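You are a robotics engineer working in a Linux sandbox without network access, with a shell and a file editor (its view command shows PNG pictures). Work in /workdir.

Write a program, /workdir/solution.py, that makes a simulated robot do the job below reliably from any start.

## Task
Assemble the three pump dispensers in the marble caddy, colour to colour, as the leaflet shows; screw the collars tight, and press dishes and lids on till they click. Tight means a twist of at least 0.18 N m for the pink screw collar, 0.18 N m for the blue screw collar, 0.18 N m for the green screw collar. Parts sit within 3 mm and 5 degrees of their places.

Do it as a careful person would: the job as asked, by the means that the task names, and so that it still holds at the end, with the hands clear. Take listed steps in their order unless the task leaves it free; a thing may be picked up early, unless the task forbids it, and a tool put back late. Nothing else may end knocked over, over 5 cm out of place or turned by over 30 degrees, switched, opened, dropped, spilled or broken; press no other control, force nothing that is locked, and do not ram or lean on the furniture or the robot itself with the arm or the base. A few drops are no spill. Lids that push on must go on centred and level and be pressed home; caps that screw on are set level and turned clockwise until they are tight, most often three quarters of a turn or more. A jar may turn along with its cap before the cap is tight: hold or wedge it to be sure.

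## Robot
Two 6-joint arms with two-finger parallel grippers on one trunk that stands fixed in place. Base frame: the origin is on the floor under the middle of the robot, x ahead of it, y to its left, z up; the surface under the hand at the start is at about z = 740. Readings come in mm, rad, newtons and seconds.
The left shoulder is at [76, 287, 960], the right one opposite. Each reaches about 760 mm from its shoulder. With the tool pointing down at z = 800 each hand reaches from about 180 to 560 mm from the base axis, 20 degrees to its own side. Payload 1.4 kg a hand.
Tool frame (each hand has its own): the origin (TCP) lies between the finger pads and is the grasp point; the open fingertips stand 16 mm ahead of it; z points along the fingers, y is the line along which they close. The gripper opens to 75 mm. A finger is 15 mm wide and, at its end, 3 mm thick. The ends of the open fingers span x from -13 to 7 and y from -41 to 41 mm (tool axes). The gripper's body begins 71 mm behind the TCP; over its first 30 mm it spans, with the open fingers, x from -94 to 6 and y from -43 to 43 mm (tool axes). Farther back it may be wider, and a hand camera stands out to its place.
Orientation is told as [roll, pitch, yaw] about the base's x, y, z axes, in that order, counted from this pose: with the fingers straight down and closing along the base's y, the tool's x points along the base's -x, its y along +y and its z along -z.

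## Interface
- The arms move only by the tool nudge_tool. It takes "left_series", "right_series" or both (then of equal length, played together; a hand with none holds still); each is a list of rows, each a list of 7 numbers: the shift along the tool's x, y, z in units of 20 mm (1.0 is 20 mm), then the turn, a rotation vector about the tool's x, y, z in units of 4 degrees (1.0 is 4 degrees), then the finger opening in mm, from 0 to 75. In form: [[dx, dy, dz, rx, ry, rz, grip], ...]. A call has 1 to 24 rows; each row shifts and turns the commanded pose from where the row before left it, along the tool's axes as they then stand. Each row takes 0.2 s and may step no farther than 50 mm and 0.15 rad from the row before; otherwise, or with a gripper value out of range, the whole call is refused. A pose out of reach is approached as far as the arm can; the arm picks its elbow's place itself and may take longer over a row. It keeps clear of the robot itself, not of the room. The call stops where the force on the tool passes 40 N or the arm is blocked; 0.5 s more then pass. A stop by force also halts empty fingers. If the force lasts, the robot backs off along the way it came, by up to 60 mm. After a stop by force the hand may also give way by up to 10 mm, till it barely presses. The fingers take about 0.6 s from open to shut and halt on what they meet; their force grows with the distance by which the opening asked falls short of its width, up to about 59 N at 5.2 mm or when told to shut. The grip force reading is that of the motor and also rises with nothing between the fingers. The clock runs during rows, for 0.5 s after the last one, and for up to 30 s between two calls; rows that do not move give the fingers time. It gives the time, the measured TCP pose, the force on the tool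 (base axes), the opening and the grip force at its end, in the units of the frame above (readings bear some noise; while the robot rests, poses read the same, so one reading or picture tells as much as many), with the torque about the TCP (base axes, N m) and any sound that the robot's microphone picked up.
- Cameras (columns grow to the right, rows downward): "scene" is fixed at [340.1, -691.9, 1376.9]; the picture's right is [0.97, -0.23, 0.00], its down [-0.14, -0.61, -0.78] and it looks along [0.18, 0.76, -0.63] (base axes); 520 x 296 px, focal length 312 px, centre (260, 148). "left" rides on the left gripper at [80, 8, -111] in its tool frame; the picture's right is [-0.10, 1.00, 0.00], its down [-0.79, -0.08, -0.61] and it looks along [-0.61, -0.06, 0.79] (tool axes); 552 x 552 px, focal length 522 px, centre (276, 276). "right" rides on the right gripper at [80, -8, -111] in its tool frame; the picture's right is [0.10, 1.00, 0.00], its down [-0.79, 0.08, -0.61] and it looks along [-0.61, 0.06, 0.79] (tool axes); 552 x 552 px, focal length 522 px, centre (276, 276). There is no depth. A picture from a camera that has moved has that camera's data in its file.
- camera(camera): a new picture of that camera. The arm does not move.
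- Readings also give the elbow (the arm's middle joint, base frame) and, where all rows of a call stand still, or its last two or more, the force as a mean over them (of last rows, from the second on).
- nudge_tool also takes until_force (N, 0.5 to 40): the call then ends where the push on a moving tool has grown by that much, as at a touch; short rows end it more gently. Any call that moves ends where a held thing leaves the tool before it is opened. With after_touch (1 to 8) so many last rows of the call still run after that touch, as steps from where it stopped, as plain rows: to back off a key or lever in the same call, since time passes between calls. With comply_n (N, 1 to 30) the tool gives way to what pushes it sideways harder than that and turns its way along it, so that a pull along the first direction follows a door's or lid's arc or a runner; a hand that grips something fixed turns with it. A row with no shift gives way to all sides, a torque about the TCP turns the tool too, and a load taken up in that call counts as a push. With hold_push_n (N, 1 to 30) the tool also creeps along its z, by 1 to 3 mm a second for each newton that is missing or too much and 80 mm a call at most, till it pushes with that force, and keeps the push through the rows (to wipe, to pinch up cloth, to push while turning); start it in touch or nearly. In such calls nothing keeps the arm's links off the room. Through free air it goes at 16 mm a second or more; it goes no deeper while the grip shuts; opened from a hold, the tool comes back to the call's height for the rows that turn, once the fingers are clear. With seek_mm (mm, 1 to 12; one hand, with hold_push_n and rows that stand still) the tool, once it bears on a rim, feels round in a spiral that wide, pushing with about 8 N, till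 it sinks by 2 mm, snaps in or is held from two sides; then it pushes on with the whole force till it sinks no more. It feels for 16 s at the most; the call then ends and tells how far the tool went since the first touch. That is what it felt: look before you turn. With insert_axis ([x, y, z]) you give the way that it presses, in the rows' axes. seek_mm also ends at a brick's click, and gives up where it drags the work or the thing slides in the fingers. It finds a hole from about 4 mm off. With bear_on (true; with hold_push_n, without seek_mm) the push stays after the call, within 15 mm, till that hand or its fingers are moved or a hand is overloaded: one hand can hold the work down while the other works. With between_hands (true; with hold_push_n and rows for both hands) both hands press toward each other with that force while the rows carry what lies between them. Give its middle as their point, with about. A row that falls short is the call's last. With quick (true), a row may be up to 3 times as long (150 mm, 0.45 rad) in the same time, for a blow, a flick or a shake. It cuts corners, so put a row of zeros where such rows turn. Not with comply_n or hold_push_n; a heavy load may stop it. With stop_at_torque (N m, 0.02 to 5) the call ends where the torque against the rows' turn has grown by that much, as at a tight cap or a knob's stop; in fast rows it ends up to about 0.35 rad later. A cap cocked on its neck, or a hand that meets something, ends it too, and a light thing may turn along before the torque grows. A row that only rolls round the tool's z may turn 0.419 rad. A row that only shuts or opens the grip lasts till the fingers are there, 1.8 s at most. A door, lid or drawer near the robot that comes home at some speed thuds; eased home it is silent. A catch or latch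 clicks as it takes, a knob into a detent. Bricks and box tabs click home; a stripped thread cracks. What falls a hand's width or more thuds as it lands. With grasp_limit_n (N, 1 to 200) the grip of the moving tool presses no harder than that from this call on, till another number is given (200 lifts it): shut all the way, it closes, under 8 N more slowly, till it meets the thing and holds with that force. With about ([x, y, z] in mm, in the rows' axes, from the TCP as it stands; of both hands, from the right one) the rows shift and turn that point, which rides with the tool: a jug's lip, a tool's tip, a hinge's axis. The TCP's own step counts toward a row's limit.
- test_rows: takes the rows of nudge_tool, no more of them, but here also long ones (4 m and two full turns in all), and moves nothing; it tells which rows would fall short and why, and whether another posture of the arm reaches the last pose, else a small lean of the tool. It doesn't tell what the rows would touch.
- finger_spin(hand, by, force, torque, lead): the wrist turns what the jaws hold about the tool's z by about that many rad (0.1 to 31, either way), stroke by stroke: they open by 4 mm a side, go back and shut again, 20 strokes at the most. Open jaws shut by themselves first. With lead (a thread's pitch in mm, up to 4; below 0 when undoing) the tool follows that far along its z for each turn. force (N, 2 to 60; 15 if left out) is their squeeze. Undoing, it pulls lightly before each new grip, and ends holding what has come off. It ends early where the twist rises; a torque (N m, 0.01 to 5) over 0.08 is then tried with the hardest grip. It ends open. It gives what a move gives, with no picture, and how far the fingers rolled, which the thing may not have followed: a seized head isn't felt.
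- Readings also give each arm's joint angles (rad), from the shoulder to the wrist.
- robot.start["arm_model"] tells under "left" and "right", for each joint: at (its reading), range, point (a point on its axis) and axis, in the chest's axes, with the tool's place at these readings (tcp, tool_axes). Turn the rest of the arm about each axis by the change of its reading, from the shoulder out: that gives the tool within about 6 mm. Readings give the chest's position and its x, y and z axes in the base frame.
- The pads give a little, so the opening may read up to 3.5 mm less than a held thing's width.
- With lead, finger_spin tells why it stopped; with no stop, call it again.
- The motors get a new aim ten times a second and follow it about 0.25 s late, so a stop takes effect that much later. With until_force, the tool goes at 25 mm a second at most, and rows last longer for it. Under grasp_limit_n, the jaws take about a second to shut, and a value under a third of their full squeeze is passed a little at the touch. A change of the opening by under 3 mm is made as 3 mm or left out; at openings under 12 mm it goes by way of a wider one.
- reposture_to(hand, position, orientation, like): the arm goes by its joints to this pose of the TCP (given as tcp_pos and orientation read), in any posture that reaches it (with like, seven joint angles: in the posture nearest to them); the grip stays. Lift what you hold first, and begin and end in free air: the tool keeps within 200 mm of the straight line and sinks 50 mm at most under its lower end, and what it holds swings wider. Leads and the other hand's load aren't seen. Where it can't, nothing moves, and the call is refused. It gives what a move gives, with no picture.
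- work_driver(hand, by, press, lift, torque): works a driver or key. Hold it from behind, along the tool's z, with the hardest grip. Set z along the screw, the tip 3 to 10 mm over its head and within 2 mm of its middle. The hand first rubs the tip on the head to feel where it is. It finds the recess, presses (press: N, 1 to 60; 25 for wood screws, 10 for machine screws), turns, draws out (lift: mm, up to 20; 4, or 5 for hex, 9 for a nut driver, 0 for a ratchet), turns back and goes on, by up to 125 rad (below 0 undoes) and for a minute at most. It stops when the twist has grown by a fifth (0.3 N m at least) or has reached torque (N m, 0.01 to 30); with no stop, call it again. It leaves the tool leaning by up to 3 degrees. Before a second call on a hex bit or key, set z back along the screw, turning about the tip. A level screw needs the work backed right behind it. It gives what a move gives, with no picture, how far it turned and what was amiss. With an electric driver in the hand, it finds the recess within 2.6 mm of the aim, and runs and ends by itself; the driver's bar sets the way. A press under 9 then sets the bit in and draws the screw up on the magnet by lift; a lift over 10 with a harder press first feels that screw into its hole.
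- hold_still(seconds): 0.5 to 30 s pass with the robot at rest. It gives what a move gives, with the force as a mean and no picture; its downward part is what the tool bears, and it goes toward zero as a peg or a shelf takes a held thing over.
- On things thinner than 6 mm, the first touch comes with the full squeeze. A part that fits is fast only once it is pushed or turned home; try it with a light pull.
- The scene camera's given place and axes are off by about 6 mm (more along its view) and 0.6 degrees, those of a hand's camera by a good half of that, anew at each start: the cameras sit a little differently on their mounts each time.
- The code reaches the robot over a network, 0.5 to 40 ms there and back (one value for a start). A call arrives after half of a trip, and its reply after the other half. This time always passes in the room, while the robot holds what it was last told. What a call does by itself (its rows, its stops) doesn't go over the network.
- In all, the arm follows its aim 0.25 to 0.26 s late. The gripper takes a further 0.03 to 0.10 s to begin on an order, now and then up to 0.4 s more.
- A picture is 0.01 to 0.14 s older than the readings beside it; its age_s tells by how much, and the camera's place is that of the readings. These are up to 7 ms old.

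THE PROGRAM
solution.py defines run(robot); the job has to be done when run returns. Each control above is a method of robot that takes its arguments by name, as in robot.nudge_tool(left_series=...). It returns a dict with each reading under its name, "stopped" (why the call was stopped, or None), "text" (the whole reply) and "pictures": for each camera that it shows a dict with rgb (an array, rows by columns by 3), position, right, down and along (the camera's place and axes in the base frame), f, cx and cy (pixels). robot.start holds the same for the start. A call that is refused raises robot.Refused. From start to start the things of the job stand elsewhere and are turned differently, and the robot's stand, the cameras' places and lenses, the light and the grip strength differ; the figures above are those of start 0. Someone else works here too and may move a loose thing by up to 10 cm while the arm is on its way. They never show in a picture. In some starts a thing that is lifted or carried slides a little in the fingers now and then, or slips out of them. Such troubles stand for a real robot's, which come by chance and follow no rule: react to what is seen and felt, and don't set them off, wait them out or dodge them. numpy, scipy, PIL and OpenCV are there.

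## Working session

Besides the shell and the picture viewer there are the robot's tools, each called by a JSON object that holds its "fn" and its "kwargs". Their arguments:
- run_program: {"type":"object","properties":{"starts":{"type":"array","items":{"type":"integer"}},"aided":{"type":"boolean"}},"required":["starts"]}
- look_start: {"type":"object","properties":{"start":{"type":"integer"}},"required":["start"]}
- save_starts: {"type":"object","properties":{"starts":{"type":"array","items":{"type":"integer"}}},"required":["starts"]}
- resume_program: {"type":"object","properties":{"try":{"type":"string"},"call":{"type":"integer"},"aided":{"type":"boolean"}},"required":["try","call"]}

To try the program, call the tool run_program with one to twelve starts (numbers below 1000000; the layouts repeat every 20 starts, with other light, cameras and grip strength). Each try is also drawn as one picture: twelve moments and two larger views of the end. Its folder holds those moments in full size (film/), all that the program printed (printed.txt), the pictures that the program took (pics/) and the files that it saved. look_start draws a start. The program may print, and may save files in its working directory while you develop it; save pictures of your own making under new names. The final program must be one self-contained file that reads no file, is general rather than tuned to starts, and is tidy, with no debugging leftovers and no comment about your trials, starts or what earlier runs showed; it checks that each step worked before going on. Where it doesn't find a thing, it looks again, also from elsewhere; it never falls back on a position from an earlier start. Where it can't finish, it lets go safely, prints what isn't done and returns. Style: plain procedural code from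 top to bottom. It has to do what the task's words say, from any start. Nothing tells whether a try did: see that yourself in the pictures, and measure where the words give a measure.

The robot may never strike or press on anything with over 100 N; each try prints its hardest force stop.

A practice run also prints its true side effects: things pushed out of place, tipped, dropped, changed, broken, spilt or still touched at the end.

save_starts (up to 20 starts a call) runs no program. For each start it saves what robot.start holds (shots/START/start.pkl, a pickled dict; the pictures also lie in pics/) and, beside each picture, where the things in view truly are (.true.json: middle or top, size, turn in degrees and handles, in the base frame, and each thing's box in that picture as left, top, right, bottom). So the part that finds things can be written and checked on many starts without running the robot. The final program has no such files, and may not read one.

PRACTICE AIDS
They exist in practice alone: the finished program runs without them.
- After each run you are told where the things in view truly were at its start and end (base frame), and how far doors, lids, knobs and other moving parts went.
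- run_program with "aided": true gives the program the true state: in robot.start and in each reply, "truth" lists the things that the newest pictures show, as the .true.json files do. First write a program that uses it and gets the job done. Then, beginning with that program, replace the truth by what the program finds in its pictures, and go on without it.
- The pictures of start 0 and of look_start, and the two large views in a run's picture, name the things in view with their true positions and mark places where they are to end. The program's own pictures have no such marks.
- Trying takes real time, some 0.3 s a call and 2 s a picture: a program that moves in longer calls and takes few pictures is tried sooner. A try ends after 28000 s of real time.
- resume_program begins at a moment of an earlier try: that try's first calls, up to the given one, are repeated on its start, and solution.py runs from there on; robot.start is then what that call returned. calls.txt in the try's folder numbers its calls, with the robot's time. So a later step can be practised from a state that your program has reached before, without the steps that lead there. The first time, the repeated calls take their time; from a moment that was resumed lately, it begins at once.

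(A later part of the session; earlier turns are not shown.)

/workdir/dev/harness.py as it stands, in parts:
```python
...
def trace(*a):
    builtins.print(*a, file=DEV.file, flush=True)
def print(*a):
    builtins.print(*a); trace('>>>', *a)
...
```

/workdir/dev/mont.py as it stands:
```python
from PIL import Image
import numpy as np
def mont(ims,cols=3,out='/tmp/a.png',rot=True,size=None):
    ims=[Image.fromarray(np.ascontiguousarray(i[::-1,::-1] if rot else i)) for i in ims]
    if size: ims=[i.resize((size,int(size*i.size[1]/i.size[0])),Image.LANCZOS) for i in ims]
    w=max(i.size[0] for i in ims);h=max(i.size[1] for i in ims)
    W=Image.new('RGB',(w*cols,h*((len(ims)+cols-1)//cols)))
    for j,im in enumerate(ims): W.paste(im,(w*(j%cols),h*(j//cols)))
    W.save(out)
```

{"fn": "run_program", "kwargs": {"starts": [6,7,8,9,10,11,13,14,15,16,17,18], "aided": true}}

```text
start 6: the program ran to its end; ended at 1396 s after 696 calls; force stops 0; side effects: none; picture: runs/024_start6/film.png
truly, at the start (base frame, mm): marble dispenser caddy middle [483.0, 40.0, 753.0], turned -90.0 degrees; pink square bottle middle [497.0, 369.0, 789.0], turned -89.0 degrees; pink pump core middle [387.0, 293.0, 795.0], turned -89.0 degrees; blue square bottle middle [497.0, 294.0, 789.0], turned -89.0 degrees; blue pump core middle [386.0, 443.0, 795.0], turned -89.0 degrees; green square bottle middle [496.0, 444.0, 789.0], turned -89.0 degrees; green pump core middle [387.0, 368.0, 795.0], turned -89.0 degrees; pink screw collar middle [365.0, -177.0, 758.0], turned -90.0 degrees; steel pump dish middle [443.0, -177.0, 757.0], turned -90.0 degrees; pink dust lid middle [521.0, -327.0, 767.0], turned -90.0 degrees; blue screw collar middle [365.0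, -252.0, 758.0], turned -90.0 degrees; steel pump dish middle [443.0, -252.0, 757.0], turned -90.0 degrees; blue dust lid middle [521.0, -177.0, 767.0], turned -90.0 degrees; green screw collar middle [365.0, -327.0, 758.0], turned -90.0 degrees; steel pump dish middle [443.0, -327.0, 757.0], turned -90.0 degrees; green dust lid middle [521.0, -252.0, 767.0], turned -90.0 degrees
truly, at the end (base frame, mm): marble dispenser caddy middle [483.0, 40.0, 753.0], turned -90.0 degrees; pink square bottle middle [487.0, 108.0, 789.0], turned -90.0 degrees; pink pump core middle [487.0, 108.0, 813.0], turned -111.0 degrees; blue square bottle middle [487.0, 41.0, 789.0], turned -90.0 degrees; blue pump core middle [487.0, 41.0, 813.0], turned -134.0 degrees; green square bottle middle [487.0, -28.0, 789.0], turned -90.0 degrees; green pump core middle [487.0, -28.0, 813.0], turned -135.0 degrees; pink dust lid middle [487.0, 108.0, 854.0], turned -43.0 degrees; blue dust lid middle [487.0, 41.0, 854.0], turned -67.0 degrees; green dust lid middle [487.0, -28.0, 854.0], turned -64.0 degrees; left pump dispenser parts board middle [446.0, 368.0, 762.0], turned -89.0 degrees; right pump dispenser parts board middle [443.0, -252.0, 744.0], turned -90.0 degrees
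the green bottle is not where it was
All three dispensers are assembled.
cpu 161 calls 696

start 7: the program ran to its end; ended at 1384 s after 704 calls; force stops 0; side effects: none; picture: runs/024_start7/film.png
truly, at the start (base frame, mm): marble dispenser caddy middle [483.0, 40.0, 753.0], turned -90.0 degrees; pink square bottle middle [487.0, 358.0, 789.0], turned -110.0 degrees; pink pump core middle [359.0, 325.0, 795.0], turned -110.0 degrees; blue square bottle middle [462.0, 288.0, 789.0], turned -110.0 degrees; blue pump core middle [409.0, 466.0, 795.0], turned -110.0 degrees; green square bottle middle [513.0, 429.0, 789.0], turned -110.0 degrees; green pump core middle [384.0, 395.0, 795.0], turned -110.0 degrees; pink screw collar middle [365.0, -177.0, 758.0], turned -90.0 degrees; steel pump dish middle [443.0, -177.0, 757.0], turned -90.0 degrees; pink dust lid middle [521.0, -327.0, 767.0], turned -90.0 degrees; blue screw collar middle [365.0, -252.0, 758.0], turned -90.0 degrees; steel pump dish middle [443.0, -252.0, 757.0], turned -90.0 degrees; blue dust lid middle [521.0, -177.0, 767.0], turned -90.0 degrees; green screw collar middle [365.0, -327.0, 758.0], turned -90.0 degrees; steel pump dish middle [443.0, -327.0, 757.0], turned -90.0 degrees; green dust lid middle [521.0, -252.0, 767.0], turned -90.0 degrees
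truly, at the end (base frame, mm): marble dispenser caddy middle [483.0, 40.0, 753.0], turned -90.0 degrees; pink square bottle middle [487.0, 108.0, 789.0], turned -90.0 degrees; pink pump core middle [487.0, 108.0, 813.0], turned -134.0 degrees; blue square bottle middle [487.0, 40.0, 789.0], turned -90.0 degrees; blue pump core middle [487.0, 40.0, 813.0], turned -167.0 degrees; green square bottle middle [487.0, -28.0, 789.0], turned -90.0 degrees; green pump core middle [487.0, -28.0, 813.0], turned -161.0 degrees; pink screw collar middle [487.0, 108.0, 831.0], turned -156.0 degrees; pink dust lid middle [487.0, 108.0, 854.0], turned -44.0 degrees; blue screw collar middle [487.0, 40.0, 831.0], turned -148.0 degrees; blue dust lid middle [487.0, 40.0, 854.0], turned -66.0 degrees; green dust lid middle [487.0, -28.0, 854.0], turned -64.0 degrees; left pump dispenser parts board middle [440.0, 375.0, 762.0], turned -110.0 degrees; right pump dispenser parts board middle [443.0, -252.0, 744.0], turned -90.0 degrees
All three dispensers are assembled.
cpu 159 calls 704

start 8: the program ran to its end; ended at 1427 s after 728 calls; force stops 0; side effects: none; picture: runs/024_start8/film.png
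truly, at the start (base frame, mm): marble dispenser caddy middle [483.0, 40.0, 753.0], turned -90.0 degrees; pink square bottle middle [490.0, 316.0, 789.0], turned -109.0 degrees; pink pump core middle [361.0, 282.0, 795.0], turned -109.0 degrees; blue square bottle middle [465.0, 245.0, 789.0], turned -109.0 degrees; green square bottle middle [515.0, 387.0, 789.0], turned -109.0 degrees; pink screw collar middle [365.0, -177.0, 758.0], turned -90.0 degrees; steel pump dish middle [443.0, -177.0, 757.0], turned -90.0 degrees; pink dust lid middle [521.0, -327.0, 767.0], turned -90.0 degrees; blue screw collar middle [365.0, -252.0, 758.0], turned -90.0 degrees; steel pump dish middle [443.0, -252.0, 757.0], turned -90.0 degrees; blue dust lid middle [521.0, -177.0, 767.0], turned -90.0 degrees; green screw collar middle [365.0, -327.0, 758.0], turned -90.0 degrees; steel pump dish middle [443.0, -327.0, 757.0], turned -90.0 degrees; green dust lid middle [521.0, -252.0, 767.0], turned -90.0 degrees; right pump dispenser parts board middle [443.0, -252.0, 744.0], turned -90.0 degrees; left pump dispenser parts board middle [443.0, 333.0, 762.0], turned -109.0 degrees
truly, at the end (base frame, mm): marble dispenser caddy middle [483.0, 40.0, 753.0], turned -90.0 degrees; pink square bottle middle [487.0, 108.0, 789.0], turned -90.0 degrees; pink pump core middle [487.0, 108.0, 813.0], turned -132.0 degrees; blue square bottle middle [487.0, 40.0, 789.0], turned -90.0 degrees; blue pump core middle [486.0, 39.0, 813.0], turned -157.0 degrees; green square bottle middle [487.0, -28.0, 789.0], turned -90.0 degrees; green pump core middle [486.0, -28.0, 813.0], turned -158.0 degrees; pink dust lid middle [487.0, 108.0, 854.0], turned -41.0 degrees; blue dust lid middle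 [487.0, 40.0, 854.0], turned -66.0 degrees; green screw collar middle [487.0, -28.0, 831.0], turned -63.0 degrees; green dust lid middle [487.0, -28.0, 854.0], turned -63.0 degrees; left pump dispenser parts board middle [442.0, 332.0, 762.0], turned -109.0 degrees; right pump dispenser parts board middle [443.0, -252.0, 744.0], turned -90.0 degrees
the pink dish is not where it was
the blue lid can't be seen on the blue bottle
All three dispensers are assembled.
cpu 179 calls 728

start 9: the program did not end by itself; ended at 1117 s after 614 calls; force stops 0; side effects: none; picture: runs/024_start9/film.png
truly, at the start (base frame, mm): marble dispenser caddy middle [483.0, 40.0, 753.0], turned -90.0 degrees; pink square bottle middle [488.0, 351.0, 789.0], turned -78.0 degrees; pink pump core middle [396.0, 255.0, 795.0], turned -78.0 degrees; blue square bottle middle [504.0, 278.0, 789.0], turned -78.0 degrees; blue pump core middle [365.0, 401.0, 795.0], turned -78.0 degrees; green square bottle middle [472.0, 425.0, 789.0], turned -78.0 degrees; green pump core middle [380.0, 328.0, 795.0], turned -78.0 degrees; pink screw collar middle [350.0, -167.0, 758.0], turned -93.0 degrees; steel pump dish middle [428.0, -172.0, 757.0], turned -93.0 degrees; pink dust lid middle [497.0, -326.0, 767.0], turned -93.0 degrees; blue screw collar middle [346.0, -242.0, 758.0], turned -93.0 degrees; steel pump dish middle [424.0, -247.0, 757.0], turned -93.0 degrees; blue dust lid middle [506.0, -176.0, 767.0], turned -93.0 degrees; green screw collar middle [342.0, -317.0, 758.0], turned -93.0 degrees; steel pump dish middle [419.0, -322.0, 757.0], turned -93.0 degrees; green dust lid middle [502.0, -251.0, 767.0], turned -93.0 degrees
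truly, at the end (base frame, mm): marble dispenser caddy middle [483.0, 40.0, 753.0], turned -90.0 degrees; pink square bottle middle [487.0, 108.0, 789.0], turned -90.0 degrees; pink pump core middle [488.0, 108.0, 813.0], turned -89.0 degrees; blue square bottle middle [487.0, 40.0, 789.0], turned -90.0 degrees; blue pump core middle [487.0, 40.0, 813.0], turned -123.0 degrees; green square bottle middle [487.0, -28.0, 789.0], turned -90.0 degrees; green pump core middle [487.0, -28.0, 813.0], turned -122.0 degrees; pink screw collar middle [487.0, 108.0, 831.0], turned -15.0 degrees; steel pump dish middle [487.0, 40.0, 859.0], turned -74.0 degrees; pink dust lid middle [497.0, -326.0, 767.0], turned -93.0 degrees; blue screw collar middle [487.0, 40.0, 831.0], turned -156.0 degrees; steel pump dish middle [487.0, -28.0, 859.0], turned -70.0 degrees; blue dust lid middle [506.0, -176.0, 767.0], turned -93.0 degrees; green screw collar middle [487.0, -28.0, 831.0], turned -72.0 degrees; steel pump dish middle [488.0, 108.0, 859.0], turned -108.0 degrees; green dust lid middle [502.0, -251.0, 767.0], turned -93.0 degrees

start 10: the program ran to its end; ended at 1415 s after 705 calls; force stops 0; side effects: none; picture: runs/024_start10/film.png
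truly, at the start (base frame, mm): marble dispenser caddy middle [483.0, 40.0, 753.0], turned -90.0 degrees; pink square bottle middle [500.0, 366.0, 789.0], turned -99.0 degrees; pink pump core middle [380.0, 310.0, 795.0], turned -99.0 degrees; blue square bottle middle [488.0, 292.0, 789.0], turned -99.0 degrees; green square bottle middle [513.0, 440.0, 789.0], turned -99.0 degrees; pink screw collar middle [368.0, -169.0, 758.0], turned -90.0 degrees; steel pump dish middle [446.0, -169.0, 757.0], turned -90.0 degrees; pink dust lid middle [523.0, -320.0, 767.0], turned -90.0 degrees; blue screw collar middle [368.0, -244.0, 758.0], turned -90.0 degrees; steel pump dish middle [446.0, -244.0, 757.0], turned -90.0 degrees; blue dust lid middle [524.0, -170.0, 767.0], turned -90.0 degrees; green screw collar middle [367.0, -319.0, 758.0], turned -90.0 degrees; steel pump dish middle [445.0, -319.0, 757.0], turned -90.0 degrees; green dust lid middle [524.0, -245.0, 767.0], turned -90.0 degrees; right pump dispenser parts board middle [446.0, -244.0, 744.0], turned -90.0 degrees; left pump dispenser parts board middle [451.0, 375.0, 762.0], turned -99.0 degrees
truly, at the end (base frame, mm): marble dispenser caddy middle [483.0, 40.0, 753.0], turned -90.0 degrees; pink square bottle middle [487.0, 108.0, 789.0], turned -90.0 degrees; pink pump core middle [487.0, 108.0, 813.0], turned -134.0 degrees; blue square bottle middle [487.0, 40.0, 789.0], turned -90.0 degrees; blue pump core middle [487.0, 39.0, 813.0], turned -158.0 degrees; green square bottle middle [487.0, -28.0, 789.0], turned -90.0 degrees; green pump core middle [486.0, -28.0, 813.0], turned -157.0 degrees; pink dust lid middle [487.0, 108.0, 854.0], turned -43.0 degrees; blue dust lid middle [487.0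, 40.0, 854.0], turned -67.0 degrees; green dust lid middle [487.0, -28.0, 854.0], turned -64.0 degrees; left pump dispenser parts board middle [450.0, 374.0, 762.0], turned -99.0 degrees; right pump dispenser parts board middle [446.0, -244.0, 744.0], turned -90.0 degrees
All three dispensers are assembled.
cpu 172 calls 705

start 11: the program ran to its end; ended at 1332 s after 683 calls; force stops 0; side effects: none; picture: runs/024_start11/film.png
truly, at the start (base frame, mm): marble dispenser caddy middle [483.0, 40.0, 753.0], turned -90.0 degrees; pink square bottle middle [492.0, 354.0, 789.0], turned -91.0 degrees; pink pump core middle [381.0, 281.0, 795.0], turned -91.0 degrees; blue square bottle middle [491.0, 279.0, 789.0], turned -91.0 degrees; green square bottle middle [493.0, 429.0, 789.0], turned -91.0 degrees; green pump core middle [382.0, 356.0, 795.0], turned -91.0 degrees; pink screw collar middle [365.0, -177.0, 758.0], turned -90.0 degrees; steel pump dish middle [443.0, -177.0, 757.0], turned -90.0 degrees; pink dust lid middle [521.0, -327.0, 767.0], turned -90.0 degrees; blue screw collar middle [365.0, -252.0, 758.0], turned -90.0 degrees; steel pump dish middle [443.0, -252.0, 757.0], turned -90.0 degrees; blue dust lid middle [521.0, -177.0, 767.0], turned -90.0 degrees; green screw collar middle [365.0, -327.0, 758.0], turned -90.0 degrees; steel pump dish middle [443.0, -327.0, 757.0], turned -90.0 degrees; green dust lid middle [521.0, -252.0, 767.0], turned -90.0 degrees; right pump dispenser parts board middle [443.0, -252.0, 744.0], turned -90.0 degrees
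truly, at the end (base frame, mm): marble dispenser caddy middle [483.0, 40.0, 753.0], turned -90.0 degrees; pink square bottle middle [487.0, 108.0, 789.0], turned -90.0 degrees; pink pump core middle [487.0, 109.0, 813.0], turned -112.0 degrees; blue square bottle middle [487.0, 40.0, 789.0], turned -90.0 degrees; blue pump core middle [487.0, 40.0, 813.0], turned -144.0 degrees; green square bottle middle [487.0, -28.0, 789.0], turned -90.0 degrees; green pump core middle [486.0, -28.0, 813.0], turned 179.0 degrees; pink dust lid middle [487.0, 108.0, 854.0], turned 14.0 degrees; blue dust lid middle [487.0, 40.0, 854.0], turned -67.0 degrees; green dust lid middle [487.0, -28.0, 854.0], turned -64.0 degrees; left pump dispenser parts board middle [441.0, 356.0, 762.0], turned -91.0 degrees; right pump dispenser parts board middle [443.0, -252.0, 744.0], turned -90.0 degrees
the pink lid is not where it was
All three dispensers are assembled.
cpu 169 calls 683

start 13: the program ran to its end; ended at 1355 s after 676 calls; force stops 0; side effects: none; picture: runs/024_start13/film.png
truly, at the start (base frame, mm): marble dispenser caddy middle [483.0, 40.0, 753.0], turned -90.0 degrees; pink square bottle middle [505.0, 389.0, 789.0], turned -89.0 degrees; pink pump core middle [397.0, 312.0, 795.0], turned -89.0 degrees; blue square bottle middle [507.0, 314.0, 789.0], turned -89.0 degrees; green pump core middle [395.0, 387.0, 795.0], turned -89.0 degrees; pink screw collar middle [359.0, -167.0, 758.0], turned -91.0 degrees; steel pump dish middle [437.0, -168.0, 757.0], turned -91.0 degrees; pink dust lid middle [513.0, -319.0, 767.0], turned -91.0 degrees; blue screw collar middle [358.0, -242.0, 758.0], turned -91.0 degrees; steel pump dish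 middle [436.0, -243.0, 757.0], turned -91.0 degrees; blue dust lid middle [515.0, -169.0, 767.0], turned -91.0 degrees; green screw collar middle [357.0, -317.0, 758.0], turned -91.0 degrees; steel pump dish middle [435.0, -318.0, 757.0], turned -91.0 degrees; green dust lid middle [514.0, -244.0, 767.0], turned -91.0 degrees; right pump dispenser parts board middle [436.0, -243.0, 744.0], turned -91.0 degrees; left pump dispenser parts board middle [455.0, 388.0, 762.0], turned -89.0 degrees
truly, at the end (base frame, mm): marble dispenser caddy middle [483.0, 40.0, 753.0], turned -90.0 degrees; pink square bottle middle [487.0, 108.0, 789.0], turned -90.0 degrees; pink pump core middle [487.0, 108.0, 813.0], turned -114.0 degrees; blue square bottle middle [487.0, 40.0, 789.0], turned -90.0 degrees; blue pump core middle [486.0, 40.0, 813.0], turned -158.0 degrees; green square bottle middle [487.0, -28.0, 789.0], turned -90.0 degrees; pink dust lid middle [487.0, 108.0, 854.0], turned -44.0 degrees; blue dust lid middle [487.0, 40.0, 854.0], turned -67.0 degrees; left pump dispenser parts board middle [454.0, 388.0, 762.0], turned -89.0 degrees; right pump dispenser parts board middle [436.0, -243.0, 744.0], turned -91.0 degrees
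All three dispensers are assembled.
cpu 158 calls 676

start 14: the program ran to its end; ended at 1315 s after 670 calls; force stops 0; side effects: none; picture: runs/024_start14/film.png
truly, at the start (base frame, mm): marble dispenser caddy middle [483.0, 40.0, 753.0], turned -90.0 degrees; pink square bottle middle [503.0, 386.0, 789.0], turned -80.0 degrees; pink pump core middle [408.0, 292.0, 795.0], turned -80.0 degrees; blue square bottle middle [517.0, 312.0, 789.0], turned -80.0 degrees; green square bottle middle [490.0, 460.0, 789.0], turned -80.0 degrees; pink screw collar middle [367.0, -173.0, 758.0], turned -91.0 degrees; steel pump dish middle [445.0, -175.0, 757.0], turned -91.0 degrees; pink dust lid middle [520.0, -327.0, 767.0], turned -91.0 degrees; blue screw collar middle [366.0, -248.0, 758.0], turned -91.0 degrees; steel pump dish middle [444.0, -250.0, 757.0], turned -91.0 degrees; blue dust lid middle [523.0, -177.0, 767.0], turned -91.0 degrees; green screw collar middle [364.0, -323.0, 758.0], turned -91.0 degrees; steel pump dish middle [442.0, -325.0, 757.0], turned -91.0 degrees; green dust lid middle [522.0, -252.0, 767.0], turned -91.0 degrees; right pump dispenser parts board middle [444.0, -250.0, 744.0], turned -91.0 degrees; left pump dispenser parts board middle [454.0, 377.0, 762.0], turned -80.0 degrees
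truly, at the end (base frame, mm): marble dispenser caddy middle [483.0, 40.0, 753.0], turned -90.0 degrees; pink square bottle middle [487.0, 108.0, 789.0], turned -90.0 degrees; pink pump core middle [487.0, 108.0, 813.0], turned -107.0 degrees; blue square bottle middle [487.0, 40.0, 789.0], turned -90.0 degrees; blue pump core middle [487.0, 40.0, 813.0], turned -133.0 degrees; green square bottle middle [487.0, -28.0, 789.0], turned -90.0 degrees; green pump core middle [486.0, -28.0, 813.0], turned -132.0 degrees; green dust lid middle [487.0, -28.0, 854.0], turned -64.0 degrees; left pump dispenser parts board middle [453.0, 377.0, 762.0], turned -80.0 degrees; right pump dispenser parts board middle [444.0, -250.0, 744.0], turned -91.0 degrees
All three dispensers are assembled.
cpu 159 calls 670

start 15: the program ran to its end; ended at 1397 s after 706 calls; force stops 0; side effects: none; picture: runs/024_start15/film.png
truly, at the start (base frame, mm): marble dispenser caddy middle [483.0, 40.0, 753.0], turned -90.0 degrees; pink square bottle middle [499.0, 366.0, 789.0], turned -94.0 degrees; pink pump core middle [385.0, 298.0, 795.0], turned -94.0 degrees; blue square bottle middle [495.0, 291.0, 789.0], turned -94.0 degrees; blue pump core middle [394.0, 447.0, 795.0], turned -94.0 degrees; green square bottle middle [504.0, 441.0, 789.0], turned -94.0 degrees; green pump core middle [389.0, 372.0, 795.0], turned -94.0 degrees; pink screw collar middle [350.0, -179.0, 758.0], turned -89.0 degrees; steel pump dish middle [428.0, -178.0, 757.0], turned -89.0 degrees; pink dust lid middle [508.0, -327.0, 767.0], turned -89.0 degrees; blue screw collar middle [351.0, -254.0, 758.0], turned -89.0 degrees; steel pump dish middle [429.0, -253.0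, 757.0], turned -89.0 degrees; blue dust lid middle [506.0, -177.0, 767.0], turned -89.0 degrees; green screw collar middle [352.0, -329.0, 758.0], turned -89.0 degrees; steel pump dish middle [430.0, -328.0, 757.0], turned -89.0 degrees; green dust lid middle [507.0, -252.0, 767.0], turned -89.0 degrees
truly, at the end (base frame, mm): marble dispenser caddy middle [483.0, 40.0, 753.0], turned -90.0 degrees; pink square bottle middle [487.0, 108.0, 789.0], turned -90.0 degrees; pink pump core middle [487.0, 108.0, 813.0], turned -110.0 degrees; blue square bottle middle [487.0, 40.0, 789.0], turned -90.0 degrees; blue pump core middle [486.0, 40.0, 813.0], turned -144.0 degrees; green square bottle middle [487.0, -28.0, 789.0], turned -90.0 degrees; green pump core middle [486.0, -28.0, 813.0], turned -136.0 degrees; pink dust lid middle [487.0, 108.0, 854.0], turned -42.0 degrees; blue dust lid middle [487.0, 40.0, 854.0], turned -66.0 degrees; green screw collar middle [487.0, -28.0, 831.0], turned -62.0 degrees; green dust lid middle [487.0, -28.0, 854.0], turned -63.0 degrees; left pump dispenser parts board middle [448.0, 369.0, 762.0], turned -94.0 degrees; right pump dispenser parts board middle [429.0, -253.0, 744.0], turned -89.0 degrees
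the green dish is not where it was
All three dispensers are assembled.
cpu 164 calls 706

start 16: the program ran to its end; ended at 1320 s after 679 calls; force stops 0; side effects: none; picture: runs/024_start16/film.png
truly, at the start (base frame, mm): marble dispenser caddy middle [483.0, 40.0, 753.0], turned -90.0 degrees; pink square bottle middle [501.0, 372.0, 789.0], turned -104.0 degrees; pink pump core middle [375.0, 326.0, 795.0], turned -104.0 degrees; blue square bottle middle [482.0, 299.0, 789.0], turned -104.0 degrees; blue pump core middle [413.0, 472.0, 795.0], turned -104.0 degrees; green square bottle middle [519.0, 444.0, 789.0], turned -104.0 degrees; green pump core middle [394.0, 399.0, 795.0], turned -104.0 degrees; pink screw collar middle [335.0, -170.0, 758.0], turned -93.0 degrees; steel pump dish middle [412.0, -174.0, 757.0], turned -93.0 degrees; pink dust lid middle [483.0, -327.0, 767.0], turned -93.0 degrees; blue screw collar middle [331.0, -245.0, 758.0], turned -93.0 degrees; steel pump dish middle [409.0, -249.0, 757.0], turned -93.0 degrees; blue dust lid middle [490.0, -177.0, 767.0], turned -93.0 degrees; green screw collar middle [328.0, -320.0, 758.0], turned -93.0 degrees; steel pump dish middle [405.0, -324.0, 757.0], turned -93.0 degrees; green dust lid middle [487.0, -252.0, 767.0], turned -93.0 degrees
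truly, at the end (base frame, mm): marble dispenser caddy middle [483.0, 40.0, 753.0], turned -90.0 degrees; pink square bottle middle [487.0, 108.0, 789.0], turned -90.0 degrees; pink pump core middle [487.0, 108.0, 813.0], turned -134.0 degrees; blue square bottle middle [487.0, 40.0, 789.0], turned -90.0 degrees; blue pump core middle [487.0, 40.0, 813.0], turned -158.0 degrees; green square bottle middle [487.0, -28.0, 789.0], turned -90.0 degrees; green pump core middle [487.0, -28.0, 813.0], turned -157.0 degrees; pink dust lid middle [487.0, 108.0, 854.0], turned -45.0 degrees; blue dust lid middle [487.0, 40.0, 854.0], turned -70.0 degrees; green screw collar middle [487.0, -28.0, 831.0], turned -68.0 degrees; green dust lid middle [487.0, -28.0, 854.0], turned -66.0 degrees; left pump dispenser parts board middle [451.0, 384.0, 762.0], turned -104.0 degrees; right pump dispenser parts board middle [409.0, -249.0, 744.0], turned -93.0 degrees
All three dispensers are assembled.
cpu 158 calls 679

start 17: the program did not end by itself; ended at 1215 s after 674 calls; force stops 0; side effects: none; picture: runs/024_start17/film.png
truly, at the start (base frame, mm): marble dispenser caddy middle [483.0, 40.0, 753.0], turned -90.0 degrees; pink square bottle middle [503.0, 384.0, 789.0], turned -85.0 degrees; pink pump core middle [400.0, 300.0, 795.0], turned -85.0 degrees; blue square bottle middle [509.0, 309.0, 789.0], turned -85.0 degrees; blue pump core middle [387.0, 449.0, 795.0], turned -85.0 degrees; green square bottle middle [496.0, 459.0, 789.0], turned -85.0 degrees; green pump core middle [393.0, 374.0, 795.0], turned -85.0 degrees; pink screw collar middle [355.0, -167.0, 758.0], turned -94.0 degrees; steel pump dish middle [433.0, -173.0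, 757.0], turned -94.0 degrees; pink dust lid middle [499.0, -328.0, 767.0], turned -94.0 degrees; blue screw collar middle [349.0, -242.0, 758.0], turned -94.0 degrees; steel pump dish middle [427.0, -247.0, 757.0], turned -94.0 degrees; blue dust lid middle [511.0, -179.0, 767.0], turned -94.0 degrees; green screw collar middle [344.0, -316.0, 758.0], turned -94.0 degrees; steel pump dish middle [422.0, -322.0, 757.0], turned -94.0 degrees; green dust lid middle [505.0, -253.0, 767.0], turned -94.0 degrees
truly, at the end (base frame, mm): marble dispenser caddy middle [483.0, 40.0, 753.0], turned -90.0 degrees; pink square bottle middle [487.0, 108.0, 789.0], turned -90.0 degrees; pink pump core middle [487.0, 108.0, 813.0], turned -113.0 degrees; blue square bottle middle [487.0, 40.0, 789.0], turned -90.0 degrees; blue pump core middle [487.0, 40.0, 813.0], turned -136.0 degrees; green square bottle middle [487.0, -28.0, 789.0], turned -90.0 degrees; green pump core middle [487.0, -28.0, 813.0], turned -135.0 degrees; pink dust lid middle [487.0, 108.0, 854.0], turned -49.0 degrees; blue dust lid middle [487.0, 40.0, 854.0], turned -72.0 degrees; green dust lid middle [487.0, -28.0, 854.0], turned -69.0 degrees; left pump dispenser parts board middle [452.0, 379.0, 762.0], turned -85.0 degrees; right pump dispenser parts board middle [427.0, -247.0, 744.0], turned -94.0 degrees
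All three dispensers are assembled.

start 18: the program ran to its end; ended at 1375 s after 698 calls; force stops 0; side effects: none; picture: runs/024_start18/film.png
truly, at the start (base frame, mm): marble dispenser caddy middle [483.0, 40.0, 753.0], turned -90.0 degrees; pink square bottle middle [498.0, 345.0, 789.0], turned -90.0 degrees; pink pump core middle [388.0, 270.0, 795.0], turned -90.0 degrees; blue square bottle middle [498.0, 270.0, 789.0], turned -90.0 degrees; blue pump core middle [388.0, 420.0, 795.0], turned -90.0 degrees; green square bottle middle [498.0, 420.0, 789.0], turned -90.0 degrees; green pump core middle [388.0, 345.0, 795.0], turned -90.0 degrees; pink screw collar middle [365.0, -177.0, 758.0], turned -90.0 degrees; steel pump dish middle [443.0, -177.0, 757.0], turned -90.0 degrees; pink dust lid middle [521.0, -327.0, 767.0], turned -90.0 degrees; blue screw collar middle [365.0, -252.0, 758.0], turned -90.0 degrees; steel pump dish middle [443.0, -252.0, 757.0], turned -90.0 degrees; blue dust lid middle [521.0, -177.0, 767.0], turned -90.0 degrees; green screw collar middle [365.0, -327.0, 758.0], turned -90.0 degrees; steel pump dish middle [443.0, -327.0, 757.0], turned -90.0 degrees; green dust lid middle [521.0, -252.0, 767.0], turned -90.0 degrees
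truly, at the end (base frame, mm): marble dispenser caddy middle [483.0, 40.0, 753.0], turned -90.0 degrees; pink square bottle middle [487.0, 108.0, 789.0], turned -90.0 degrees; pink pump core middle [487.0, 107.0, 813.0], turned -114.0 degrees; blue square bottle middle [487.0, 40.0, 789.0], turned -90.0 degrees; blue pump core middle [487.0, 40.0, 813.0], turned -136.0 degrees; green square bottle middle [487.0, -28.0, 789.0], turned -90.0 degrees; green pump core middle [486.0, -28.0, 813.0], turned -134.0 degrees; pink dust lid middle [487.0, 108.0, 854.0], turned -41.0 degrees; blue dust lid middle [487.0, 40.0, 854.0], turned -67.0 degrees; green dust lid middle [487.0, -28.0, 854.0], turned -63.0 degrees; left pump dispenser parts board middle [447.0, 345.0, 762.0], turned -90.0 degrees; right pump dispenser parts board middle [443.0, -252.0, 744.0], turned -90.0 degrees
the green bottle is not where it was
All three dispensers are assembled.
cpu 169 calls 698
```

```bash
cd /workdir; for s in 9 17; do echo == $s; cat runs/024_start$s/printed.txt; tail -n 8 runs/024_start$s/trace.txt | cut -c1-200; tail -n 3 runs/024_start$s/calls.txt; du -sh runs/024_start$s; ls -la runs/024_start$s | grep -v -E "raw|ov0|\.ck"; done; du -sh runs/024_start16 runs; ls -la runs/024_start16/*.pkl; df -h /workdir | tail -1; free -m
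```

```text
== 9
     green dish ok q 0.76 n 64 tint 1.00 [-1.0 -0.7 0.5 | 0.2 -0.2 0.0]
  INSPECT [-1.0 -0.7 0.9 | 0.2 -0.2 0.0] truth ([488.0, 108.0, 859.0], -108.0, 0) ([487.0, -28.0, 789.0], -90.0, 0)
CHECKPOINT lid_pink 609
PLAN pink lid {'side': 'right', 'cost': 7.4, 'tilt': 40.0, 'swing': 0.0, 'pick_yaw': -1.7, 'place_yaw': 44.0} 2.3s
 #611 t=1112 tool [ 503.46 -314.17  836.45] open 59.7
     pink lid ok q 0.97 n 51 tint 1.00 [-1.1 -1.0 2.8 | -0.1 -0.1 0.0]
 #613 t=1115 tool [ 501.45 -315.53  800.02] open 59.7
     pink lid ok q 0.98 n 78 tint 1.00 [0.3 -0.0 -0.6 | -0.2 0.2 0.0]
612 1114.9 s nudge_tool
613 1115.0 s camera
614 1116.8 s nudge_tool
208M	runs/024_start9
total 128428
drwxr-xr-x  4 agent agent   20480 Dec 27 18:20 .
drwxr-xr-x 45 agent agent    4096 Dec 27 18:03 ..
-rw-r--r--  1 agent agent   13225 Jan  1  1970 calls.txt
drwxr-xr-x  2 agent agent    4096 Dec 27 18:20 film
-rw-r--r--  1 agent agent 1328166 Jan  1  1970 film.png
-rw-r--r--  1 agent agent     113 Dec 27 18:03 lens.pkl
drwxr-xr-x  2 agent agent   20480 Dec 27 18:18 pics
-rw-r--r--  1 agent agent       0 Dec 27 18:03 printed.txt
-rw-r--r--  1 agent agent   72920 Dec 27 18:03 solution.py
-rw-r--r--  1 agent agent 2296781 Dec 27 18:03 start.pkl
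-rw-r--r--  1 agent agent   61443 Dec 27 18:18 trace.txt
== 17
All three dispensers are assembled.
  !669 None snap
  push 17.0 rows 17 F [0.7, 0.6, -0.9] T [0.06, 0.0, 0.02] yaw 31
 #672 t=1208 tool [503.53 -31.08 886.79] open 50.5
     caddy ok q 0.95 n 346 tint 1.00 [-0.1 0.6 -0.1 | -0.1 -0.2 0.0]
     green bottle ok q 0.99 n 90 tint 1.00 [-0.4 -0.1 -0.1 | -0.1 0.3 0.0]
     green lid ok q 0.74 n 69 tint 1.00 [-0.6 -0.4 -1.2 | 0.3 -0.0 -0.0]
  INSPECT [-0.6 -0.4 0.4 | 0.3 -0.0 0.0] truth ([487.0, -28.0, 854.0], -69.0, 0) ([487.0, -28.0, 789.0], -90.0, 0)
>>> All three dispensers are assembled.
672 1208.4 s camera
673 1211.4 s nudge_tool
674 1215.4 s nudge_tool
373M	runs/024_start17
total 275712
drwxr-xr-x  4 agent agent     20480 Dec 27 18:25 .
drwxr-xr-x 45 agent agent      4096 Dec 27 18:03 ..
-rw-r--r--  1 agent agent     14546 Jan  1  1970 calls.txt
drwxr-xr-x  2 agent agent      4096 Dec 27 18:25 film
-rw-r--r--  1 agent agent   1081630 Jan  1  1970 film.png
-rw-r--r--  1 agent agent 116893644 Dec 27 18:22 fits.pkl
-rw-r--r--  1 agent agent       113 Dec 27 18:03 lens.pkl
-rw-r--r--  1 agent agent   2823814 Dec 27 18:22 log.pkl
drwxr-xr-x  2 agent agent     20480 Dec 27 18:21 pics
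-rw-r--r--  1 agent agent        36 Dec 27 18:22 printed.txt
-rw-r--r--  1 agent agent     72920 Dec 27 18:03 solution.py
-rw-r--r--  1 agent agent   2296782 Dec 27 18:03 start.pkl
-rw-r--r--  1 agent agent     68264 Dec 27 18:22 trace.txt
461M	runs/024_start16
8.7G	runs
-rw-r--r-- 1 agent agent 228717412 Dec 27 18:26 runs/024_start16/fits.pkl
-rw-r--r-- 1 agent agent       113 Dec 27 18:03 runs/024_start16/lens.pkl
-rw-r--r-- 1 agent agent   2852618 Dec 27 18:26 runs/024_start16/log.pkl
-rw-r--r-- 1 agent agent   2296790 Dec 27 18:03 runs/024_start16/start.pkl
/dev/vda        252G   11G   71G  14% /
               total        used        free      shared  buff/cache   available
Mem:            3984         382        3563          13         285        3602
Swap:              0           0           0
```

```bash
cd /workdir; dmesg 2>/dev/null | grep -i -E "oom|killed" | tail -4 | cut -c1-200; rm -f runs/*/fits.pkl; ./py - <<'E'
import re,glob
for f in sorted(glob.glob('/workdir/runs/02[34]_*/trace.txt')):
    held=None; out=[]; n=0; first=False
    for l in open(f):
        if l.startswith('CHECKPOINT'): cur=l.split()[1].split('_'); held=None
        m=re.match(r' #(\d+).* open ([\d.]+)',l)
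        if m: n=int(m[1]); op=float(m[2]); firstline=True; continue
        if l.startswith('  grip'): held=float(l.split()[1]); first=True
        m=re.match(r'\s+(\w+) (\w+) (ok|FAIL) q ([\d.]+) n (\d+) tint [\d.]+ \[(.*) \| (.*)\]',l)
        if m and held and abs(op-held)<3 and [m[2],m[1]]==cur:
            d=[float(x) for x in m[6].split()]; a=[float(x) for x in m[7].split()]
            if not first and (max(map(abs,d))>1.6 or max(map(abs,a))>3): out.append(f"{n}:{m[1]} {m[2]} {d} {a}")
            first=False
    print(f.split('/')[3], *out, sep='\n    ' if out else '')
E
```

```text
023_start1
023_start12
    360:blue collar [0.7, 0.7, 0.3] [6.6, -6.4, 0.0]
023_start2
    102:pink bottle [1.6, -1.0, -5.6] [-0.8, -1.5, -0.1]
    109:pink bottle [0.0, -0.2, -6.3] [-0.2, -0.6, 0.0]
023_start3
023_start4
    538:pink dish [1.0, 0.7, -2.6] [0.5, -0.9, 0.0]
023_start5
    155:blue core [0.6, 0.1, -1.8] [1.4, 1.4, -0.0]
    222:pink core [0.3, -0.3, -1.7] [0.9, 1.6, 0.0]
024_start10
024_start11
    100:pink bottle [1.0, -0.3, -3.8] [-0.2, -1.1, -0.1]
    619:pink lid [0.3, 0.2, -3.6] [-1.6, 1.4, -0.0]
024_start13
024_start14
024_start15
    107:pink bottle [-0.4, -0.3, -4.0] [-0.2, 0.3, -0.2]
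024_start16
024_start17
    60:green bottle [0.5, -0.7, 3.8] [-0.4, 0.6, -0.7]
    60:green bottle [-1.6, -0.7, -16.8] [-0.6, 2.3, -0.4]
024_start18
024_start6
024_start7
024_start8
024_start9
```

```bash
cd /workdir; grep -h -c "" runs/024*/trace.txt | xargs; grep -n -E "FAIL|>>>|  !" runs/024*/trace.txt | grep -v -E "snap|torque|All three|cpu" | cut -c1-170 | head -50
```

```text
1055 985 996 981 1048 994 980 1032 1028 1040 1091 875
runs/024_start11/trace.txt:848:     pink lid FAIL q 0.10 n 6 tint 0.00 [-9.0 -2.1 -14.4 | 0.0 -0.0 -0.0]
runs/024_start11/trace.txt:849:>>> the pink lid is not where it was
runs/024_start15/trace.txt:874:>>> the green dish is not where it was
runs/024_start17/trace.txt:56:     green bottle FAIL q 0.32 n 82 tint 0.00 [0.5 -0.7 3.8 | -0.4 0.6 -0.7]
runs/024_start17/trace.txt:277:     caddy FAIL q 0.43 n 112 tint 0.50 [0.2 -0.1 -0.1 | -0.0 -0.1 -0.6]
runs/024_start18/trace.txt:44:     green bottle FAIL q 0.30 n 31 tint 0.00 [-14.9 3.9 -16.1 | 0.0 -0.1 -0.8]
runs/024_start18/trace.txt:45:>>> the green bottle is not where it was
runs/024_start18/trace.txt:972:     blue lid FAIL q 0.59 n 63 tint 1.00 [-0.8 -0.4 -1.2 | 0.2 0.4 0.0]
runs/024_start6/trace.txt:43:     green bottle FAIL q 0.21 n 22 tint 0.17 [-20.6 -9.5 -20.8 | 0.2 -0.2 2.6]
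runs/024_start6/trace.txt:44:>>> the green bottle is not where it was
runs/024_start8/trace.txt:759:     pink dish FAIL q 0.14 n 15 tint 0.00 [-0.8 3.4 7.8 | -0.1 -0.0 -0.0]
runs/024_start8/trace.txt:760:>>> the pink dish is not where it was
runs/024_start8/trace.txt:1044:     blue lid FAIL q 0.59 n 62 tint 1.00 [-0.4 -0.4 -1.6 | 0.1 0.1 -0.0]
runs/024_start8/trace.txt:1045:     blue lid FAIL q 0.59 n 62 tint 1.00 [-0.4 -0.4 -1.6 | 0.1 0.1 -0.0]
runs/024_start8/trace.txt:1046:>>> the blue lid can't be seen on the blue bottle
```

```bash
cd /workdir; sed -n 48,66p runs/024_start17/trace.txt | cut -c1-170; sed -n 1038,1056p runs/024_start8/trace.txt | cut -c1-170; sed -n 868,878p runs/024_start15/trace.txt | cut -c1-170; ./py - <<'E'
from mont import mont; from PIL import Image; import numpy as np,re
n8=[l for l in open('/workdir/runs/024_start8/trace.txt').readlines()[:1044] if l.startswith(' #')][-1].split()[0][1:]
n15=[l for l in open('/workdir/runs/024_start15/trace.txt').readlines()[:874] if l.startswith(' #')][-1].split()[0][1:]
ims=[np.array(Image.open(f'/workdir/runs/024_start{r}/ov{n:04d}.jpg')) for r,n in ((17,58),(17,60),(8,int(n8)),(15,int(n15)))]
mont(ims,cols=2,rot=False,size=750)
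E
```

```text
 #54 t=115 tool [483.75 456.3  817.49] open 69.9
     green bottle ok q 0.72 n 176 tint 1.00 [0.1 0.1 -0.2 | 0.6 -0.0 0.2]
 #56 t=117 tool [483.92 455.5  815.35] open 69.9
     green bottle ok q 0.87 n 199 tint 1.00 [0.7 -0.8 -0.1 | 0.7 -0.3 -0.0]
  grip 47.5 35.0 part in tool [-0.37 -1.38  0.07]
 #58 t=119 tool [482.79 454.86 812.1 ] open 47.5
     green bottle ok q 0.87 n 178 tint 1.00 [0.1 1.3 0.3 | 0.2 -0.1 0.2]
 #60 t=122 tool [479.08 452.24 846.18] open 47.1
     green bottle FAIL q 0.32 n 82 tint 0.00 [0.5 -0.7 3.8 | -0.4 0.6 -0.7]
     green bottle ok q 0.87 n 166 tint 1.00 [-1.6 -0.7 -16.8 | -0.6 2.3 -0.4]
 #63 t=129 tool [347.7    6.79 935.96] open 47.1
     green bottle ok q 0.84 n 159 tint 1.00 [-0.3 0.4 0.0 | 0.2 0.1 0.3]
     caddy ok q 0.97 n 165 tint 1.00 [0.2 -0.3 0.1 | -0.1 -0.0 0.1]
 #66 t=136 tool [468.12 -33.36 849.72] open 47.1
     green bottle ok q 0.82 n 160 tint 1.00 [0.2 -0.5 -0.1 | -0.3 -0.1 -0.4]
     caddy ok q 1.00 n 62 tint 0.50 [0.6 1.3 0.3 | -0.1 0.2 -0.0]
  OFF [0.1 -1.3 23.6 | 0.0 -0.6 -0.4] truth ([486.0, -29.0, 813.0], -90.0, 0) ([483.0, 40.0, 753.0], -90.0, 0)
  push 3.0 rows 13 F [-0.2, 0.3, -1.0] T [0.0, -0.03, -0.06] yaw -0
 #68 t=139 tool [469.45 -32.29 826.46] open 47.1
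  OFF [-0.5 -0.4 1.8 | -0.2 0.4 0.0] truth ([487.0, 40.0, 856.0], -66.0, 1) ([487.0, 40.0, 789.0], -90.0, 0)
  !697 None snap
  push 17.0 rows 17 F [-3.1, -2.3, -1.5] T [0.03, -0.03, -0.02] yaw 40
 #700 t=1362 tool [465.3   40.85 885.55] open 50.7
     caddy ok q 0.97 n 366 tint 1.00 [0.3 0.0 0.5 | -0.1 -0.1 0.2]
     blue bottle ok q 1.00 n 89 tint 1.00 [-0.2 0.1 0.0 | -0.0 0.2 -0.1]
     blue lid FAIL q 0.59 n 62 tint 1.00 [-0.4 -0.4 -1.6 | 0.1 0.1 -0.0]
     blue lid FAIL q 0.59 n 62 tint 1.00 [-0.4 -0.4 -1.6 | 0.1 0.1 -0.0]
>>> the blue lid can't be seen on the blue bottle
 #703 t=1367 tool [397.84 -19.13 948.12] open 50.7
     spot caddy (0.84, 518, [467.0, 46.0, 740.0], -90) 11.6s
     blue lid ok q 0.82 n 43 tint 1.00 [-0.8 -0.5 -0.3 | 0.2 -0.1 -0.0]
CHECKPOINT lid_green 703
PLAN green lid {'side': 'right', 'cost': 5.4, 'tilt': 20.0, 'swing': 0.0, 'pick_yaw': 6.6, 'place_yaw': 34.1} 1.6s
 #705 t=1385 tool [ 500.35 -249.26  840.2 ] open 59.7
     green lid ok q 0.94 n 68 tint 1.00 [-1.0 1.4 1.5 | -0.2 -0.1 0.0]
 #707 t=1388 tool [ 498.73 -248.32  800.57] open 59.7
     green lid ok q 0.99 n 75 tint 1.00 [-0.5 -0.1 -0.5 | -0.1 -0.1 -0.0]
 #709 t=1390 tool [ 501.38 -247.86  784.38] open 59.7
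 #598 t=1129 tool [ 428.   -187.06  828.9 ] open 51.5
     green dish ok q 0.85 n 64 tint 0.75 [-1.9 0.5 1.8 | -0.0 -0.0 -0.0]
 #600 t=1133 tool [ 422.   -187.52  792.74] open 51.5
     green dish ok q 0.91 n 71 tint 0.62 [-0.4 0.2 -0.3 | -0.0 -0.2 -0.0]
 #602 t=1135 tool [ 423.17 -187.29  774.91] open 51.5
     green dish ok q 0.95 n 77 tint 0.38 [0.3 0.0 -0.4 | -0.0 -0.2 -0.0]
>>> the green dish is not where it was
 #605 t=1142 tool [ 322.11 -215.17  952.3 ] open 51.5
     spot green dish (0.8, 29, [427.0, -185.0, 748.0], 0) 0.8s
PLAN green dish {'side': 'right', 'cost': 6.7, 'tilt': 20.0, 'swing': 0.0, 'pick_yaw': 17.4, 'place_yaw': 31.9} 2.1s
 #607 t=1152 tool [ 423.63 -183.08  825.51] open 51.5
```

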